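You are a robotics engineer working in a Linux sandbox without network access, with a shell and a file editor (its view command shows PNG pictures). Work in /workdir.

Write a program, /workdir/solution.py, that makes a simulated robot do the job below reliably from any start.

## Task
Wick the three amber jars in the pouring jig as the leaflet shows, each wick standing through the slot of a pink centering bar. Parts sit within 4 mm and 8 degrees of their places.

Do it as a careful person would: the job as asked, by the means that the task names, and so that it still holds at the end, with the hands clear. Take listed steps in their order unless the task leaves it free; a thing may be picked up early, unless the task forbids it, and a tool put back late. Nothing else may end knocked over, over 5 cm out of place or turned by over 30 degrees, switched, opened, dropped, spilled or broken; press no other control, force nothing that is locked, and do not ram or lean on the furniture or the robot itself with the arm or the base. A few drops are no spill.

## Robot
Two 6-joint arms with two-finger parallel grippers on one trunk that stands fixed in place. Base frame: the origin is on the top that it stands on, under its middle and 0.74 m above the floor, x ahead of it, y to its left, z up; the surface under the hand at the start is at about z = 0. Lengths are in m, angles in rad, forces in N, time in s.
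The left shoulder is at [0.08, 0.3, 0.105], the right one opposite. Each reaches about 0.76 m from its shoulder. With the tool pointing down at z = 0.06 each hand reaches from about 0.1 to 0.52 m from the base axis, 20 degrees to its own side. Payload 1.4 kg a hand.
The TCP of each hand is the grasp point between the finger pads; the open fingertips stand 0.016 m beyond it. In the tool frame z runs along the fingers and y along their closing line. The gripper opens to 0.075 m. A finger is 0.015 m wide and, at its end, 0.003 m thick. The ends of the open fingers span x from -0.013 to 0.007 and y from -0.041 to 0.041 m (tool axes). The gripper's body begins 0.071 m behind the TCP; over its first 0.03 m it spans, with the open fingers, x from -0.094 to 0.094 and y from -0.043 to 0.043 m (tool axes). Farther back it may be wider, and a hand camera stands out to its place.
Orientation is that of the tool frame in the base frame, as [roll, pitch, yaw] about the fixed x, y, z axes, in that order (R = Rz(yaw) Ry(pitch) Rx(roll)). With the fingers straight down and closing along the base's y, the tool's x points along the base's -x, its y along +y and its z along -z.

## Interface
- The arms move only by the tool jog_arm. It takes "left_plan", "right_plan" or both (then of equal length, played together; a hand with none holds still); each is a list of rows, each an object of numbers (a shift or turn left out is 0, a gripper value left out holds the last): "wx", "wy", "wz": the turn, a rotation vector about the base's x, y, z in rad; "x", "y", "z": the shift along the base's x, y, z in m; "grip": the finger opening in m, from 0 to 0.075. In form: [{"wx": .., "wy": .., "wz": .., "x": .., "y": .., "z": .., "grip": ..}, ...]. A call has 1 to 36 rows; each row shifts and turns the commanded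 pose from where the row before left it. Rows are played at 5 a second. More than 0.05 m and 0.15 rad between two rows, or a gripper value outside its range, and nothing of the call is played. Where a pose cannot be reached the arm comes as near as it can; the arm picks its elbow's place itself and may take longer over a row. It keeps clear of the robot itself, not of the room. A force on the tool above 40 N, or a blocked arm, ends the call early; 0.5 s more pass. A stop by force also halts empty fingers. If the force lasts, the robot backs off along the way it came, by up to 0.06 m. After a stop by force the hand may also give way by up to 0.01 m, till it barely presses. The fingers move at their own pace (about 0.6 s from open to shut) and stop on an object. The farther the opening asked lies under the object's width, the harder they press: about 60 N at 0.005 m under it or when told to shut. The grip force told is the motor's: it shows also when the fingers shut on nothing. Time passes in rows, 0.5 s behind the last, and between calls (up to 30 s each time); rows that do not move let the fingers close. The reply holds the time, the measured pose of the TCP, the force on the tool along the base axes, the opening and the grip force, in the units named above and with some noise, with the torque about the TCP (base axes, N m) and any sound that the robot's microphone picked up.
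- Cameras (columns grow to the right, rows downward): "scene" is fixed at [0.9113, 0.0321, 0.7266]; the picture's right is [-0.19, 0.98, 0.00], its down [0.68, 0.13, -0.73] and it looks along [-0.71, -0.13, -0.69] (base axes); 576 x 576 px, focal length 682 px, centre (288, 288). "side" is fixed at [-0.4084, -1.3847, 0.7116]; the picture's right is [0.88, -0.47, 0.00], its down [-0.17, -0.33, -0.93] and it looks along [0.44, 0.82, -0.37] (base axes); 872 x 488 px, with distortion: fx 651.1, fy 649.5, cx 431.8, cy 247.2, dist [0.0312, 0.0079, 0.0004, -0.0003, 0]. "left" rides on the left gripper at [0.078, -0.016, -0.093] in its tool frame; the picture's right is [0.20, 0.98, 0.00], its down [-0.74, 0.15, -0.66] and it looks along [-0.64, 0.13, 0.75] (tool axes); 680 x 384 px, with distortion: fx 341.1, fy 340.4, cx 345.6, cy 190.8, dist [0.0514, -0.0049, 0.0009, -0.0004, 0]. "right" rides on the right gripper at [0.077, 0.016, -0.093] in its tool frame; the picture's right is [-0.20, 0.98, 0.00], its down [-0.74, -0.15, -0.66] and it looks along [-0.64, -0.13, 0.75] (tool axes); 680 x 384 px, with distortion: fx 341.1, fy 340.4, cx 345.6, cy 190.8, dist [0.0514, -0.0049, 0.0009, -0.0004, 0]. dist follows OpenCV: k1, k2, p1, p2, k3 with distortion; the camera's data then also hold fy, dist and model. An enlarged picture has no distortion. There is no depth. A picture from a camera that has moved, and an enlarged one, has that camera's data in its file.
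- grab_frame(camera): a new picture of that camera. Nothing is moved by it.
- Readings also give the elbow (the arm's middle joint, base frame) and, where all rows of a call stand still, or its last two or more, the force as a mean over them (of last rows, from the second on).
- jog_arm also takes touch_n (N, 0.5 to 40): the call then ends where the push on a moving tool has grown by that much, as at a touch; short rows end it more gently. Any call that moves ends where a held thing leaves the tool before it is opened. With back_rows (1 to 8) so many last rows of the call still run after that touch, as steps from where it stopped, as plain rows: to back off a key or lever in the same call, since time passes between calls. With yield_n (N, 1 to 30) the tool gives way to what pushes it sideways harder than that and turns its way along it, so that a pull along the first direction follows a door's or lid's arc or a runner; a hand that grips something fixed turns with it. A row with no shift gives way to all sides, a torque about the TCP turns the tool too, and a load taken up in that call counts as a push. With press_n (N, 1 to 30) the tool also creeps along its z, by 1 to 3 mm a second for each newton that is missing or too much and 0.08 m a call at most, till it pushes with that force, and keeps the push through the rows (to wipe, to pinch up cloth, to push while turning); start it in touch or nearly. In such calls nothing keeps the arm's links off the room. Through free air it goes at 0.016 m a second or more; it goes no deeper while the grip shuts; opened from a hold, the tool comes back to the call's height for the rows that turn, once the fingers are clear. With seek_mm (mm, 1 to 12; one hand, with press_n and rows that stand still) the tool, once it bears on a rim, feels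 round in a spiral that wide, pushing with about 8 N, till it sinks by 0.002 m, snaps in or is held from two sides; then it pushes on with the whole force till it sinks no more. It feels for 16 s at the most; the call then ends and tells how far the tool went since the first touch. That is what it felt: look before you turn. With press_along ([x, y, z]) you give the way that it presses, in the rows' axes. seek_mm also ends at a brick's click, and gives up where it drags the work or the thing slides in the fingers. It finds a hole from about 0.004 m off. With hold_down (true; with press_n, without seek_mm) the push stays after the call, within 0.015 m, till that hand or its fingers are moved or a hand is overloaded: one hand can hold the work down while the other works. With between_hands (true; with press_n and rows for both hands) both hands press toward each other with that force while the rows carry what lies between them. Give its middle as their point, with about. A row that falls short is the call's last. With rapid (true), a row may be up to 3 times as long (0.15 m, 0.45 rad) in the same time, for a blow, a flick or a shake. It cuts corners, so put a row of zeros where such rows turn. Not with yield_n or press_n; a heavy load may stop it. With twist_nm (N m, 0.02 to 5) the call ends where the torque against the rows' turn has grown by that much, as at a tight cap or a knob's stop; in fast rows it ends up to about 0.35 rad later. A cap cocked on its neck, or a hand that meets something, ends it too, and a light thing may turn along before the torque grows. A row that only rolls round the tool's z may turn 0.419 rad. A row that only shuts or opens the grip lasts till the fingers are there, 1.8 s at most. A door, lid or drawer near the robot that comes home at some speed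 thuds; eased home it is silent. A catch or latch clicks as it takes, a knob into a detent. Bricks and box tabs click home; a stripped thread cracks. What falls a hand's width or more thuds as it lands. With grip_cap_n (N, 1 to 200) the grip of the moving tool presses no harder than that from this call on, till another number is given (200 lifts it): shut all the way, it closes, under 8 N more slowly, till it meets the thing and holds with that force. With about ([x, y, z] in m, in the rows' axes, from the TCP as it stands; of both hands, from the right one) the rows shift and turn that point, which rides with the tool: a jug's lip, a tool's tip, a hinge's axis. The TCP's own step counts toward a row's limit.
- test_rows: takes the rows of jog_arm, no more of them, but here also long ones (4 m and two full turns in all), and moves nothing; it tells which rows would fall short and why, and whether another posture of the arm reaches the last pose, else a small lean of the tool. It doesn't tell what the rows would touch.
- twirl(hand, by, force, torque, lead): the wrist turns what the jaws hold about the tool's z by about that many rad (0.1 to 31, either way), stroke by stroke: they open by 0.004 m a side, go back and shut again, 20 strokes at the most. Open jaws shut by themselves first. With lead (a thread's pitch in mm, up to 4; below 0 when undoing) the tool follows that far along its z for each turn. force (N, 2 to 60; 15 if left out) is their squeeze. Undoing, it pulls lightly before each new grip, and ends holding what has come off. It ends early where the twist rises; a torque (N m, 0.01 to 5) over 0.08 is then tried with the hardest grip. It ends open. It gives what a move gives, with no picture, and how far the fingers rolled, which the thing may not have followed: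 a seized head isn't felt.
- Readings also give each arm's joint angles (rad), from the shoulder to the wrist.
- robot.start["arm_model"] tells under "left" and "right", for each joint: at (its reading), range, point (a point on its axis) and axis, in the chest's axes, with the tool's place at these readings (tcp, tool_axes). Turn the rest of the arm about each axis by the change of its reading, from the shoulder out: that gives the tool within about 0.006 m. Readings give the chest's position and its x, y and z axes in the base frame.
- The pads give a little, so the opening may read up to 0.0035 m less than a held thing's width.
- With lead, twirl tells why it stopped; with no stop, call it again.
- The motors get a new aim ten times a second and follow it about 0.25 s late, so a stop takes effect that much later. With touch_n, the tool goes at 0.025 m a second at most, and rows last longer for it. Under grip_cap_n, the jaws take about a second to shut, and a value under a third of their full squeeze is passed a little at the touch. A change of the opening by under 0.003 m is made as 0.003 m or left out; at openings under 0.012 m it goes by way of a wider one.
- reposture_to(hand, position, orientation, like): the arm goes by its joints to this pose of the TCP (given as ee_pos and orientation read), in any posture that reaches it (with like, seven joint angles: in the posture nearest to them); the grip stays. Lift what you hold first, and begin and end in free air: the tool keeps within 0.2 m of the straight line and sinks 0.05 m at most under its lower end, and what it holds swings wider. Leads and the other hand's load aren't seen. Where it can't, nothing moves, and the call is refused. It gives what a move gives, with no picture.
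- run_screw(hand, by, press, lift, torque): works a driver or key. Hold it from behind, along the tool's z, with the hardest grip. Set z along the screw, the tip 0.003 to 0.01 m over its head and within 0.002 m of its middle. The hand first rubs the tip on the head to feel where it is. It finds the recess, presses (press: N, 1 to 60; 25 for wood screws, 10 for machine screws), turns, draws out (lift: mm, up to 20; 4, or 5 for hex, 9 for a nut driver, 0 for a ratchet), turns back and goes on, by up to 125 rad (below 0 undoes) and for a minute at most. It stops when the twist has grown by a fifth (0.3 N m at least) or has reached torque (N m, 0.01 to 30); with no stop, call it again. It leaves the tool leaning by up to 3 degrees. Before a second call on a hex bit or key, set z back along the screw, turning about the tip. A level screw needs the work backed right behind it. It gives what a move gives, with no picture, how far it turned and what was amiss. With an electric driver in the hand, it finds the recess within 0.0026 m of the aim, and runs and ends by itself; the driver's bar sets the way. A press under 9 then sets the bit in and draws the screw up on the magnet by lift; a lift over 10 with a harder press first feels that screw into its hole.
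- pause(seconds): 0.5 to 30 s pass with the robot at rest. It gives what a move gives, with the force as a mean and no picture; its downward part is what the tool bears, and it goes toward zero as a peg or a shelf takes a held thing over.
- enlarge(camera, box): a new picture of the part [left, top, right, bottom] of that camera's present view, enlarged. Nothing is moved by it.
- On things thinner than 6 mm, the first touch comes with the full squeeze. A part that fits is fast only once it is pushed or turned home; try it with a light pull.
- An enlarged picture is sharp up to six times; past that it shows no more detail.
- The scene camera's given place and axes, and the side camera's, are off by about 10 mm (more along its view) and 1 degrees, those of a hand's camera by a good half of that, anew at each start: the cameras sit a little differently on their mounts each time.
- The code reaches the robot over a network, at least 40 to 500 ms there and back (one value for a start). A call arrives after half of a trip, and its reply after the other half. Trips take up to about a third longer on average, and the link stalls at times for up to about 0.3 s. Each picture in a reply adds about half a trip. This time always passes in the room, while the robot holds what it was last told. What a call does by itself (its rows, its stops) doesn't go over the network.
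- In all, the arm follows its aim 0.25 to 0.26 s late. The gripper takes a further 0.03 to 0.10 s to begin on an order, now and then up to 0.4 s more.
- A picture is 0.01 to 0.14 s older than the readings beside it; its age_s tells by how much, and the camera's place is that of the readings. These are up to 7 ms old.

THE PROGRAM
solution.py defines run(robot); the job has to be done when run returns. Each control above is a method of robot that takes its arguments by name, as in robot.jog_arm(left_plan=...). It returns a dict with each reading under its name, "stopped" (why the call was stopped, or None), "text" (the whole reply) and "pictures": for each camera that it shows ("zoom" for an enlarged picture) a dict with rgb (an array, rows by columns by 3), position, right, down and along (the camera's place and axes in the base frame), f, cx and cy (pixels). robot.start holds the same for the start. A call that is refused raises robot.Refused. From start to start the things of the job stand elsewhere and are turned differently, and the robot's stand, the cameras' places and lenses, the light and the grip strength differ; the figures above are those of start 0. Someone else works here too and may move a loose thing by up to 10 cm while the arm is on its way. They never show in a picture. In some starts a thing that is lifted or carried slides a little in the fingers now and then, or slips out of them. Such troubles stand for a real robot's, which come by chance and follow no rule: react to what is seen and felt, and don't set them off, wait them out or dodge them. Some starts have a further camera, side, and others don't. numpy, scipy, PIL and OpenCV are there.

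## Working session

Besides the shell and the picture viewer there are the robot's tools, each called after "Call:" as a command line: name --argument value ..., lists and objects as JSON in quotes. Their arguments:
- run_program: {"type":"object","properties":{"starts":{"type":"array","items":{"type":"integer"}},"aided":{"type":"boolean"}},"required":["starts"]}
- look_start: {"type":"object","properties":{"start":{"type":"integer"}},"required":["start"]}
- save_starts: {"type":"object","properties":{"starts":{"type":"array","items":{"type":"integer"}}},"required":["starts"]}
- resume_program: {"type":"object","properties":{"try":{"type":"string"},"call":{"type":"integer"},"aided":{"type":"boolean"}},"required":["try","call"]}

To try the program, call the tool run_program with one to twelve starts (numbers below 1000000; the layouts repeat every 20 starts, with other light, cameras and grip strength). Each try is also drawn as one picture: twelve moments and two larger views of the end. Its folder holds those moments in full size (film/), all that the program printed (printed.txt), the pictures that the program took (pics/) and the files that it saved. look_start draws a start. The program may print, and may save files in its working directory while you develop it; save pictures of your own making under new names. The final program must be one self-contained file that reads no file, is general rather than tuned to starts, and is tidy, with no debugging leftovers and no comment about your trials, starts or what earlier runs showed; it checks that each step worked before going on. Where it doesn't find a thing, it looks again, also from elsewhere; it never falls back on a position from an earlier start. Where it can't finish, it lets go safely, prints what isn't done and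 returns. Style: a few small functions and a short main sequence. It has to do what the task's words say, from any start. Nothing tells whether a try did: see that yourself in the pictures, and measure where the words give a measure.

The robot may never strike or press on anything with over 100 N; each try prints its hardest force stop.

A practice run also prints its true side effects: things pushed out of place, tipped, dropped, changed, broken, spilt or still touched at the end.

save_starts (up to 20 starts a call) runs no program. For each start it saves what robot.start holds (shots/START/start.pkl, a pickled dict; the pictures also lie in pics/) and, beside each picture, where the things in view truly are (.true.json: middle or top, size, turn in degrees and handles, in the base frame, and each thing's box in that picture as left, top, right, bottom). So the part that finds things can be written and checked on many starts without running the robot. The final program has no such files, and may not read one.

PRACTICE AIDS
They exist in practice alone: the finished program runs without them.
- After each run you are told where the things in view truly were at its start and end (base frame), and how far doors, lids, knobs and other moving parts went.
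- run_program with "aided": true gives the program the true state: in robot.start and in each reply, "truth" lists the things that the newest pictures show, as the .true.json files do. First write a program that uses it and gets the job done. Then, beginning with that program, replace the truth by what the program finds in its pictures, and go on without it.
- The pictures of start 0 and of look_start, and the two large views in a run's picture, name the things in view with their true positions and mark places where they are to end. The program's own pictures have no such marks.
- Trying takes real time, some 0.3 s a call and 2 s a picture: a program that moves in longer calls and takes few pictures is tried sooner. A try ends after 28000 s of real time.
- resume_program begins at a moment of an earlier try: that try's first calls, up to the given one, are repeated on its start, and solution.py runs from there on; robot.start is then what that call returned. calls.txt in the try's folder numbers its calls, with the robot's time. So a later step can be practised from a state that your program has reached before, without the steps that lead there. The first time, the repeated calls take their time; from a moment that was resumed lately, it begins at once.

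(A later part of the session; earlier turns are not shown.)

```bash
cd /workdir; ls; cat build.sh; wc -l src/*.py; cat src/a_geometry.py src/b_shapes.py
```

```text
build.sh
dev
pics
runs
shots
solution.py
src
start0
view
#!/bin/bash
# build.sh [extra files]: solution.py = src/* + extras
cd /workdir; cat src/*.py "$@" > solution.py; python3 -c "import ast;ast.parse(open('solution.py').read())"; wc -l solution.py
   61 src/a_geometry.py
   96 src/b_shapes.py
  269 src/c_vision.py
   90 src/d_chain.py
  197 src/e_arm.py
  110 src/f_kinds.py
  142 src/g_finding.py
  210 src/h_cell.py
  124 src/i_planning.py
  126 src/j_handling.py
   92 src/k_main.py
 1517 total
import itertools
from collections import namedtuple

import cv2
import numpy as np
from numpy.linalg import inv, norm
from scipy.spatial import ConvexHull
from scipy.spatial.transform import Rotation

MM, DEG = 0.001, np.pi / 180
X, Y, Z = np.eye(3)


# ---------------------------------------------------------------- poses

def rot(vector):
    return cv2.Rodrigues(np.array(vector, float))[0]


def rotvec(R):
    return Rotation.from_matrix(R[:3, :3]).as_rotvec()


def pose(place=(0, 0, 0), R=np.eye(3)):
    T = np.eye(4)
    T[:3, :3], T[:3, 3] = R, place
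    return T


def from_twist(twist):
    return pose(twist[:3], rot(twist[3:]))


def to_twist(T):
    return np.r_[T[:3, 3], rotvec(T)]


def apply(T, points):
    return np.asarray(points) @ T[:3, :3].T + T[:3, 3]


def shifted(T, shift):
    return pose(T[:3, 3] + shift, T[:3, :3])


def unit(v):
    return v / (norm(v, axis=-1, keepdims=True) + 1e-12)


def spread(mm, degrees):
    """Covariance of a twist from its standard deviations."""
    return np.diag(np.r_[np.ones(3) * mm * MM, np.ones(3) * degrees * DEG] ** 2)


def reframed(cov, T):
    """The covariance of a twist about the frame T, as seen from the frame that T is given in."""
    R = T[:3, :3]
    slopes = np.block([[R, np.cross(T[:3, 3], R.T).T], [0 * R, R]])
    return slopes @ cov @ slopes.T


# ---------------------------------------------------------------- shapes (mm)

SHARP, ROUND, HOLE, PLAIN = range(4)


class Shape:
    """Convex solids of one colour, with points along their edges.

    An edge row holds: point, tangent, the normals of its two faces, kind.
    The last `plain` solids have no colour to go by; glass shows its colour only `rim` inside its outline.
    """

    def __init__(self, colour, solids, spacing=2.0, holes=(), plain=0, rim=0):
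        self.colour, self.rim = colour, rim * MM
        self.corners = [np.array(solid, float) * MM for solid in solids]
        self.planes, rows = [], list(holes)
        for index, corners in enumerate(self.corners):
            hull = ConvexHull(corners)
            self.planes.append(np.unique(hull.equations.round(6), axis=0))
            for i, k in itertools.product(range(len(hull.simplices)), range(3)):
                j = hull.neighbors[i, k]
                n1, n2 = hull.equations[[i, j], :3]
                if i < j and n1 @ n2 < 1 - 1e-6:
                    a, b = corners[np.delete(hull.simplices[i], k)] / MM
                    kind = PLAIN if index >= len(solids) - plain else ROUND if n1 @ n2 > 0.9 else SHARP
                    rows += edge(a, b, n1, n2, kind, spacing)
        self.edges = np.array(rows)
        self.cloud = np.unique(np.vstack([*self.corners, self.edges[::len(rows) // 120 + 1, :3]]), axis=0)
        self.middle = (self.cloud.min(0) + self.cloud.max(0)) / 2
        self.radius = norm(self.cloud - self.middle, axis=1).max()

    def distance(self, points):
        """A lower bound of each point's distance from the shape; below 0 inside it."""
        return np.min([(points @ planes[:, :3].T + planes[:, 3]).max(-1) for planes in self.planes], 0)


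def edge(a, b, n1, n2, kind, spacing):
    a, b = np.array(a, float), np.array(b, float)
    count = max(1, round(norm(b - a) / spacing))
    return [np.r_[(a + (b - a) * (i + 0.5) / count) * MM, unit(b - a), n1, n2, kind] for i in range(count)]


def box(xs, ys, zs):
    return list(itertools.product(xs, ys, zs))


def ring(radius, z, count=60):
    return [(radius * np.cos(a), radius * np.sin(a), z) for a in np.arange(count) * 2 * np.pi / count]


def mouth(x, radius, z, chamfer):
    """The edges of a round, chamfered hole in a top face."""
    rows = []
    for out in np.array(ring(1, 0)):
        along, slope = np.cross(Z, out), unit(Z - out)
        rows.append(np.r_[(x * X + radius * out + (z - chamfer) * Z) * MM, along, slope, -out, HOLE])
        rows.append(np.r_[(x * X + (radius + chamfer) * out + z * Z) * MM, along, Z, slope, ROUND])
    return rows


def slot(half_x, half_y, z):
    """The edges of an oblong hole in a face that looks along the sign of z."""
    corners = [np.array([sx * half_x, sy * half_y, z]) for sx, sy in ((1, 1), (-1, 1), (-1, -1), (1, -1))]
    return [row for a, b in zip(corners, corners[1:] + corners[:1])
            for row in edge(a, b, np.sign(z) * Z, -unit((a + b) * (X + Y)), HOLE, 1.0)]


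POCKETS, BOARD_TOP, JIG_TOP = (-88, 0, 88), 0.012, 0.034
JIG = Shape('wood', [box((-135, 135), (-42, 42), (0, 22))], 3.0,
            [row for x in POCKETS for row in mouth(x, 28.7, 22, 1.6)])
BOARD = Shape('grey', [box((-250, 250), (-65, 215), (-12, 0))], 8.0)
JAR = Shape('amber', [ring(28, -30) + ring(28, 30)], 3.0, rim=3.5)
WICK = Shape('wick', [box((-0.9, 0.9), (-6.35, 6.35), (-39, 46)), box((-11, 11), (-11, 11), (-46, -45))], 1.5, plain=1)
BOSS = [(x, np.clip(y, -12, 12), z) for x, y, z in ring(24.4, -3) + ring(24, -8) if abs(y) < 12.5]
BAR = Shape('pink', [box((-38, 38), (-12, 12), (-3, 8)), BOSS], 2.0, slot(1.8, 7.4, 8) + slot(3.7, 9.4, -8))


def finger(side):
    levels = [(13.3, 6.6, -5.3, 0, 2.8), (-13.4, 6.7, -28.1, 0.75, 7.5), (-55, 7, -66.3, 3.5, 24.7), (-78, 8, -86, 3, 26)]
    cuts = [box((near, far), (side * inner, side * outer), (z,)) for z, near, far, inner, outer in levels]
    shape = Shape('black', [a + b for a, b in zip(cuts, cuts[1:])], 1.5)
    height, steep, kind = shape.edges[:, 2], np.abs(shape.edges[:, 5]) > 0.3, shape.edges[:, 12]
    shape.edges = shape.edges[(steep | (height > 0.012)) & (height > -0.05) & (kind == SHARP)]
    return shape


FINGERS = {side: finger(side) for side in (1, -1)}
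PALM = Shape('black', [box((-96, 12), (-48, 48), (-104, -69)), box((-76, -10), (-33, 33), (-200, -102)),
                       box((-120, -76), (-33, 33), (-200, -135))], 10)
CAMERA = Shape('black', [box((-18, 18), (-17, 17), (-30, 4)), box((-12, 12), (0, 95), (-30, -8))], 6)
LINK = Shape('white', [box((-35, 35), (-40, 40), (-35, 290))], 15)
SHOULDER = Shape('black', [ring(42, 0, 12) + ring(42, 135, 12)], 15)
TRUNK = Shape('black', [ring(55, 0, 12) + ring(55, 90, 12), box((-25, 25), (-25, 25), (90, 700))], 20)
LEAFLET = Shape('white', [box((-260, 260), (238, 450), (-12,)) + box((-260, 260), (365, 390), (255,))], 20)
```

```bash
cd /workdir; cat src/c_vision.py src/d_chain.py
```

```text
# ---------------------------------------------------------------- vision

class Body:
    """Something with a pose. With a covariance the pose may be fitted; with a parent it rides on that."""

    def __init__(self, T, shape=None, cov=None, parent=None):
        self.shape, self.parent = shape, parent
        self.expect(T, cov)

    def expect(self, T, cov):
        self.local, self.prior, self.cov, self.doubt = T, T, cov, cov

    @property
    def T(self):
        return self.local if self.parent is None else self.parent.T @ self.local

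    def surprise(self):
        """The squared distance from the prior, in standard deviations."""
        off = to_twist(inv(self.prior) @ self.local)
        return off @ inv(self.cov) @ off

    def chain(self):
        return [self] + (self.parent.chain() if self.parent else [])


def ramp(value, low, high):
    return np.clip((value - low) / (high - low), 0, 1)


def colour_map(rgb, colour):
    """How well each pixel fits a named colour, from 0 to 1."""
    hue, sat, value = cv2.split(cv2.cvtColor(rgb, cv2.COLOR_RGB2HSV))
    hue = (hue + 90) % 360 - 90
    sat = sat * value / (value + 0.03)
    if colour == 'pink':
        return ramp(hue, -65, -50) * ramp(hue, 0, -8) * ramp(sat, 0.15, 0.3)
    if colour == 'amber':
        return ramp(hue, -15, -5) * ramp(hue, 37, 29) * ramp(sat, 0.3, 0.6)
    if colour == 'wick':
        return ramp(hue, 3, 12) * ramp(hue, 38, 31) * ramp(sat, 0.3, 0.55)
    if colour == 'wood':
        return ramp(hue, 22, 30) * ramp(hue, 55, 47) * ramp(sat, 0.03, 0.35) ** 0.6
    if colour == 'black':
        return ramp(value, 0.6, 0.2) * ramp(sat * value, 0.15, 0.08)
    return ramp(sat, 0.3, 0.12) * ramp(value, 0.1, 0.25)


class View(Body):
    """A picture without distortion, with the pose of its camera and what may block its sight."""

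    def __init__(self, picture, T, cov=None, parent=None, blockers=()):
        super().__init__(T, None, cov, parent)
        self.focal = np.array([picture['f'], picture.get('fy', picture['f'])])
        self.centre = np.array([picture['cx'], picture['cy']]) - 0.5
        self.image = np.ascontiguousarray(picture['rgb'], np.uint8)
        if 'dist' in picture:
            K = np.array([[self.focal[0], 0, self.centre[0]], [0, self.focal[1], self.centre[1]], [0, 0, 1]])
            self.image = cv2.undistort(self.image, K, np.array(picture['dist'], float))
        self.border = np.array([20, 10] if 'dist' in picture else [0, 0])
        self.size, self.blockers = np.array(self.image.shape[1::-1]), list(blockers)

    def project(self, points):
        local = apply(inv(self.T), points)
        depth = np.maximum(local[..., 2], 1e-3)
        return local[..., :2] / depth[..., None] * self.focal + self.centre, depth

    def inside(self, pixels, margin=5):
        return np.all((pixels > self.border + margin) & (pixels < self.size - 1 - self.border - margin), axis=-1)

    def sees(self, points, others, but=None):
        """Which points lie in the picture with nothing known before them."""
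        pixels, depth = self.project(points)
        eye, seen = self.T[:3, 3], self.inside(pixels) & (depth > 0.02)
        rays, distance = unit(points - eye), norm(points - eye, axis=1)
        for body in [*self.blockers, *others]:
            if body is not but:
                seen[seen] = first_hit(eye, rays[seen], body, MM) > distance[seen] - 0.002
        return seen

    def patch(self, pixels, margin):
        """The part of the picture round the pixels, and where they lie in it."""
        low = np.clip(pixels.reshape(-1, 2).min(0) - margin, 0, self.size - 2).astype(int)
        high = np.clip(pixels.reshape(-1, 2).max(0) + margin, low + 2, self.size).astype(int)
        rgb = self.image[low[1]:high[1], low[0]:high[0]].astype(np.float32) / 255
        return cv2.GaussianBlur(rgb, (0, 0), 0.6), pixels - low

    def sample(self, colour, pixels, blur):
        """Red, green, blue and the fit to the colour at an array of pixels."""
        rgb, pixels = self.patch(pixels, 3 * blur + 4)
        layer = np.dstack([np.sqrt(rgb + 0.02), colour_map(rgb, colour)])
        layer = cv2.GaussianBlur(layer, (2 * round(2.5 * blur) + 1,) * 2, blur) if blur > 0.7 else layer
        table = pixels.reshape(-1, *pixels.shape[-2:]).astype(np.float32)
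        return cv2.remap(layer, table, None, cv2.INTER_LINEAR, borderMode=cv2.BORDER_REPLICATE).reshape(*pixels.shape[:-1], 4)


def first_hit(origin, rays, body, grow=0.0):
    """How far each ray runs before it enters the body."""
    back = inv(body.T)
    origin, rays = apply(back, origin), rays @ back[:3, :3].T
    nearest = np.full(len(rays), np.inf)
    offset = body.shape.middle - origin
    close = np.flatnonzero(offset @ offset - np.maximum(rays @ offset, 0) ** 2 < (body.shape.radius + 2 * grow) ** 2)
    for planes in body.shape.planes if len(close) else []:
        rate = rays[close] @ planes[:, :3].T
        run = (grow - planes[:, :3] @ origin - planes[:, 3]) / np.where(np.abs(rate) < 1e-9, 1e-9, rate)
        enter, leave = np.where(rate < 0, run, 0).max(1), np.where(rate >= 0, run, np.inf).min(1)
        nearest[close] = np.minimum(nearest[close], np.where(enter < leave, enter, np.inf))
    return nearest


class Contour:
    """The edges of a thing that a view should show, and the colour steps found near them."""

    def __init__(self, view, thing, others):
        self.view, self.thing = view, thing
        rows, T, eye = thing.shape.edges, thing.T, view.T[:3, 3]
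        points, kind = apply(T, rows[:, :3]), rows[:, 12]
        tangent, n1, n2 = (rows[:, i:i + 3] @ T[:3, :3].T for i in (3, 6, 9))
        rays = unit(points - eye)
        front1, front2 = np.sum(n1 * rays, 1) < 0, np.sum(n2 * rays, 1) < 0
        pixels, depth = view.project(points)
        keep = np.where(kind == ROUND, front1 != front2, np.where(kind == HOLE, front1, front1 | front2))
        keep = np.flatnonzero(keep & view.inside(pixels) & (depth > 0.02) & (norm(np.cross(tangent, rays), axis=1) > 0.2))
        distance = norm(points - eye, axis=1)
        keep = keep[first_hit(eye, rays[keep], thing) > distance[keep] - 0.004]
        self.possible = len(keep)
        keep = keep[view.sees(points[keep], others, thing)]
        out = unit(np.cross(tangent[keep], rays[keep]))
        out *= np.sign(np.sum(out * (n1 + n2)[keep], 1))[:, None]
        self.local, self.pixels = rows[keep, :3], pixels[keep]
        self.scale = view.focal[0] / depth[keep]
        along = view.project(points[keep] + 1e-4 * tangent[keep])[0] - self.pixels
        self.normal = unit(along[:, ::-1] * (1, -1))
        self.normal *= np.sign(np.sum(self.normal * (view.project(points[keep] + 1e-4 * out)[0] - self.pixels), 1))[:, None]
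        self.inset = thing.shape.rim * self.scale[:, None] * self.normal
        beside = unit(points[keep] + 0.5 * MM * out - eye)
        self.hole, self.plain = kind[keep] == HOLE, kind[keep] == PLAIN
        self.outline = np.isinf(first_hit(eye, beside, thing)) & ~self.plain

    def scan(self, span):
        """Finds the colour steps within span (m) of each edge point, and weighs them."""
        self.span = np.maximum(span * self.scale, 2.5)
        step = self.span / 12
        offsets = step[:, None] * np.arange(-18, 19)
        across = self.pixels[:, None] + offsets[..., None] * self.normal[:, None]
        along = self.normal[:, None, ::-1] * (1, -1) * np.maximum(step, 1.2)[:, None, None]
        lines = np.array([across - along, across, across + along, across - self.inset[:, None]])
        samples = self.view.sample(self.thing.shape.colour, lines, np.median(step))
        profile = samples[:3].mean(0)
        slope = (profile[:, 4:, :3] - profile[:, :-4, :3])[:, 3:-3]
        light = slope.mean(2)
        strength = np.sqrt(light ** 2 + 3 * np.sum((slope - light[..., None]) ** 2, 2))
        before, here, after = strength[:, :-2], strength[:, 1:-1], strength[:, 2:]
        peak = (here >= before) & (here > after)
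        self.found = offsets[:, 6:-6] + step[:, None] * peak * (after - before) / (4 * here - 2 * before - 2 * after + 1e-9)
        inner, outer = np.maximum(profile, samples[3])[:, :-12, 3], profile[:, 12:, 3]
        fits = np.where(self.outline[:, None], 0.15 + 0.35 * inner + 0.5 * np.clip(inner - outer, 0, 1), 0.1 + 0.4 * inner)
        fits = np.where(self.hole[:, None], 0.1 + 0.7 * (light[:, 1:-1] < 0), fits)
        fits[self.plain] = 0.4
        self.weight = peak * fits * here ** 2 / (here ** 2 + 0.04 ** 2) * np.sqrt(here / (here.max(1, keepdims=True) + 1e-9))

    def match(self, width):
        """Per edge point: the miss in pixels, its trust, and how the miss grows as the point moves."""
        points = apply(self.thing.T, self.local)
        pixels, depth = self.view.project(points)
        misses = self.found - np.sum((pixels - self.pixels) * self.normal, 1)[:, None]
        likely = self.weight * np.exp(-0.5 * (misses / (width * self.span[:, None])) ** 2)
        rows, best = np.arange(len(points)), likely.argmax(1)
        gain = self.normal * self.view.focal
        gain = np.c_[gain, -np.sum(gain * (pixels - self.view.centre) / self.view.focal, 1)] / depth[:, None]
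        return misses[rows, best], likely[rows, best], points, gain @ self.view.T[:3, :3].T


def contours(pairs, others):
    return [c for c in (Contour(view, thing, others) for view, thing in pairs) if len(c.local) > 3]


def refine(bodies, pairs, others, spans):
    """Moves the bodies till the edges of each (view, thing) pair lie on those in the picture."""
    size = 6 * len(bodies)
    for span in spans:
        seen = contours(pairs, others)
        for contour in seen:
            contour.scan(span * MM)
        for width in (0.6, 0.45, 0.33, 0.25):
            stiffness, pull = np.zeros((size, size)), np.zeros(size)
            for contour in seen:
                miss, trust, points, gain = contour.match(width)
                J = np.zeros((len(miss), size))
                for i, body in enumerate(bodies):
                    sign = (body in contour.thing.chain()) - (body in contour.view.chain())
                    R, origin = body.T[:3, :3], body.T[:3, 3]
                    J[:, 6 * i:6 * i + 6] = sign * np.c_[gain @ R, np.cross(points - origin, gain) @ R]
                noise = 1.0 + (0.3 * MM * contour.scale) ** 2 + (0.2 * contour.span) ** 2
                weight = trust / (trust + 0.15) / noise
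                stiffness += J.T @ (J * weight[:, None])
                pull += J.T @ (miss * weight)
            for i, body in enumerate(bodies):
                part, hold = slice(6 * i, 6 * i + 6), inv(body.cov)
                stiffness[part, part] += hold
                pull[part] -= hold @ to_twist(inv(body.prior) @ body.local)
            for body, twist in zip(bodies, np.linalg.solve(stiffness, pull).reshape(-1, 6)):
                body.local = body.local @ from_twist(twist)
    for i, body in enumerate(bodies):
        body.doubt = inv(stiffness)[6 * i:6 * i + 6, 6 * i:6 * i + 6]


def search(body, pairs, others, spans, tries=600):
    """Draws poses of one body about its prior and homes in on the one whose outlines part the colours best."""
    rng, cov = np.random.default_rng(0), body.cov
    for span in spans:
        twists = rng.multivariate_normal(np.zeros(6), cov, tries, method='cholesky')
        twists[0] = 0
        turns = Rotation.from_rotvec(twists[:, 3:]).as_matrix()
        off = twists + to_twist(inv(body.prior) @ body.local)
        scores, count = np.zeros(tries), 1
        for c in contours(pairs, others):
            pick = np.flatnonzero(c.outline)[::max(1, c.outline.sum() // 120)]
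            if not len(pick):
                continue
            points = apply(inv(body.T) @ c.thing.T, c.local[pick])
            if body in c.thing.chain():
                points = points @ turns.transpose(0, 2, 1) + twists[:, None, :3]
            else:
                points = (points - twists[:, None, :3]) @ turns
            pixels = c.view.project(apply(body.T, points))[0]
            reach = max(span * MM * np.median(c.scale), 1.5)
            sides = np.array([pixels - c.inset[pick] / 2 + k * reach * c.normal[pick] for k in (-1, 1)])
            inner, outer = c.view.sample(c.thing.shape.colour, sides, 0.6 * reach)[..., 3]
            scores += np.sum((inner - outer) * c.view.inside(pixels, 0), 1)
            count += len(pick)
        scores = scores / count - 0.004 * np.sum(off @ inv(body.cov) * off, 1)
        best = twists[np.argsort(-scores)[:tries // 25]]
        body.local = body.local @ from_twist(best[:5].mean(0))
        cov = np.cov(best.T) + 0.15 * cov


def seek(body, pairs, others, span, tries=1000):
    """Like search, but by the colour steps within span (mm) of all edges; colour alone misleads on glass."""
    rng, cov, tables, slopes = np.random.default_rng(0), body.cov, [], []
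    for contour in contours(pairs, others):
        contour.scan(span * MM)
        _, _, points, gain = contour.match(1)
        R, origin = body.T[:3, :3], body.T[:3, 3]
        slopes.append(np.c_[gain @ R, np.cross(points - origin, gain) @ R] * 12 / contour.span[:, None])
        tables.append(np.max(contour.weight[:, None] * np.exp(-0.5 * (np.arange(-16, 17)[:, None] - (
            contour.found * 12 / contour.span[:, None])[:, None]) ** 2), 2))
    if tables:
        table, slope, best = np.vstack(tables), np.vstack(slopes), np.zeros((1, 6))
        for _ in range(5):
            twists = best[rng.integers(len(best), size=tries)] + rng.multivariate_normal(np.zeros(6), cov, tries, method='cholesky')
            off = twists + to_twist(inv(body.prior) @ body.local)
            scores = table[np.arange(len(table)), np.clip(twists @ slope.T + 16.5, 0, 32).astype(int)].mean(1)
            best, cov = twists[np.argsort(0.003 * np.sum(off @ inv(body.cov) * off, 1) - scores)[:tries // 40]], cov / 5
        body.local = body.local @ from_twist(best[0])


def agreement(pairs, others, span=2):
    """How well the pictures bear out the outlines (0 to 1), and the share of the edges that is in sight."""
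    trusts, shown, possible = [[0.0]], 0, 1
    for view, thing in pairs:
        c = Contour(view, thing, others)
        shown, possible = shown + len(c.local), possible + c.possible
        if len(c.local) > 3:
            c.scan(span * MM)
            trusts.append(c.match(0.3)[1][c.outline | c.hole])
    return np.concatenate(trusts).mean(), shown / possible


# ---------------------------------------------------------------- kinematics

JOINTS = [0, 1, 3, 4, 5, 6]
ERROR_SIZES = np.r_[[2.5 * DEG] * 6,                          # joint zeros
                    0.02, 0.02, 0.008, [1 * DEG] * 3,         # the arm's foot
                    [0.7 * DEG] * 6,                          # sag per N m
                    [0.7 * MM] * 3, [0.2 * DEG] * 3,          # the tool
                    [0.5 * MM] * 3, [0.12 * DEG] * 3]         # the rest, which holds near one posture only


def tool_down(heading, pitch=0.0):
    """Fingers down, the camera looking along the heading, the tips swung ahead by the pitch."""
    return rot(heading * Z) @ rot(-pitch * Y) @ np.diag([-1.0, 1, -1])


class Chain:
    """An arm's kinematics, with errors (joint zeros, base, tool, sag) that are learnt from its camera."""

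    def __init__(self, start, side):
        model, chest = start['arm_model'][side], np.array(start['chest position'])
        self.at, self.limits = np.array(model['at'])[JOINTS], np.array(model['range'])[JOINTS]
        self.points, self.axes = np.array(model['point'])[JOINTS] + chest, unit(np.array(model['axis'])[JOINTS])
        self.tool = pose(model['tcp'] + chest, Rotation.from_matrix(np.array(model['tool_axes']).T).as_matrix())
        self.errors, self.cov = np.zeros(30), np.diag(ERROR_SIZES ** 2)

    def frames(self, q, base=np.eye(4)):
        """Tool poses, joint points and joint axes for rows of joint angles."""
        T, points, axes = np.tile(base, (len(q), 1, 1)), [], []
        for angle, point, axis in zip((q - self.at).T, self.points, self.axes):
            points.append(T[:, :3, :3] @ point + T[:, :3, 3])
            axes.append(T[:, :3, :3] @ axis)
            step = np.tile(np.eye(4), (len(q), 1, 1))
            step[:, :3, :3] = Rotation.from_rotvec(np.outer(angle, axis)).as_matrix()
            step[:, :3, 3] = point - step[:, :3, :3] @ point
            T = T @ step
        return T @ self.tool, np.stack(points, 1), np.stack(axes, 1)

    def true_frames(self, q, errors=None):
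        zeros, base, sag, tool, rest = (self.errors if errors is None else errors).reshape(5, 6)
        T, points, axes = self.frames(q + zeros)
        lever = (T @ [-0.03, 0, -0.12, 1])[:, None, :3] - points
        load = np.sum(np.cross(lever, -12 * Z) * axes, -1)
        foot = pose(self.points[0])
        T, points, axes = self.frames(q + zeros + sag * load, foot @ from_twist(base) @ inv(foot))
        return T @ from_twist(tool + rest), points, axes

    def solve(self, poses, frames=None, near=None):
        """Joint angles for tool poses, and how far they stay from their limits (below 0: out of reach)."""
        poses, frames = np.reshape(poses, (-1, 4, 4)), frames or self.true_frames
        wrist = (poses @ [-0.04, 0, -0.17, 1])[:, :2] - self.points[0, :2]
        bearing = np.arctan2(wrist[:, 1], wrist[:, 0])
        roll = (np.arctan2(-poses[:, 0, 1], poses[:, 1, 1]) - bearing + np.pi) % (2 * np.pi) - np.pi
        q = np.tile(self.at if near is None else near, (len(poses), 1))
        if near is None:
            q[:, 0], q[:, 5] = bearing * self.axes[0, 2], roll * np.sign(self.axes[5, 2])
        for _ in range(25):
            T, points, axes = frames(q)
            turn = Rotation.from_matrix(poses[:, :3, :3] @ T[:, :3, :3].transpose(0, 2, 1)).as_rotvec()
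            miss = np.c_[poses[:, :3, 3] - T[:, :3, 3], 0.3 * turn]
            if np.abs(miss).max() < 1e-5:
                break
            J = np.concatenate([np.cross(axes, T[:, None, :3, 3] - points), 0.3 * axes], -1)
            step = np.linalg.solve(J @ J.transpose(0, 2, 1) + 1e-5 * np.eye(6), J @ miss[..., None])[..., 0]
            q = q + step * 0.5 / np.maximum(np.abs(step).max(1, keepdims=True), 0.5)
        margin = np.minimum(q - self.limits[:, 0], self.limits[:, 1] - q).min(1)
        return q, np.where(np.abs(miss).max(1) < 2e-4, margin, -1)

    def predict(self, q):
        """The true tool pose, its covariance, and its slopes by the errors."""
        T = self.true_frames(q[None])[0][0]
        slopes = np.transpose([to_twist(inv(T) @ self.true_frames(q[None], self.errors + step)[0][0]) / 1e-4
                               for step in 1e-4 * np.eye(30)])
        return T, slopes @ self.cov @ slopes.T + spread(0.15, 0.04), slopes

    def learn(self, q, hand):
        """Kalman step from a hand that was fitted to pictures with predict() as its prior."""
        T, cov, slopes = self.predict(q)
        gain = self.cov @ slopes.T @ inv(cov)
        change = gain @ to_twist(inv(T) @ hand.T)
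        self.cov = self.cov - gain @ (cov - hand.doubt) @ gain.T
        self.cov += np.diag((0.002 * ERROR_SIZES) ** 2) + np.diag((0.03 * change) ** 2)
        self.errors = self.errors + change

    def forget(self, turned):
        """Lets the posture-bound errors fade as the joints turn."""
        keep = np.r_[np.ones(24), np.full(6, np.exp(-turned / 0.6))]
        self.errors = self.errors * keep
        self.cov = self.cov * np.outer(keep, keep) + np.diag((1 - keep ** 2) * ERROR_SIZES ** 2)
```

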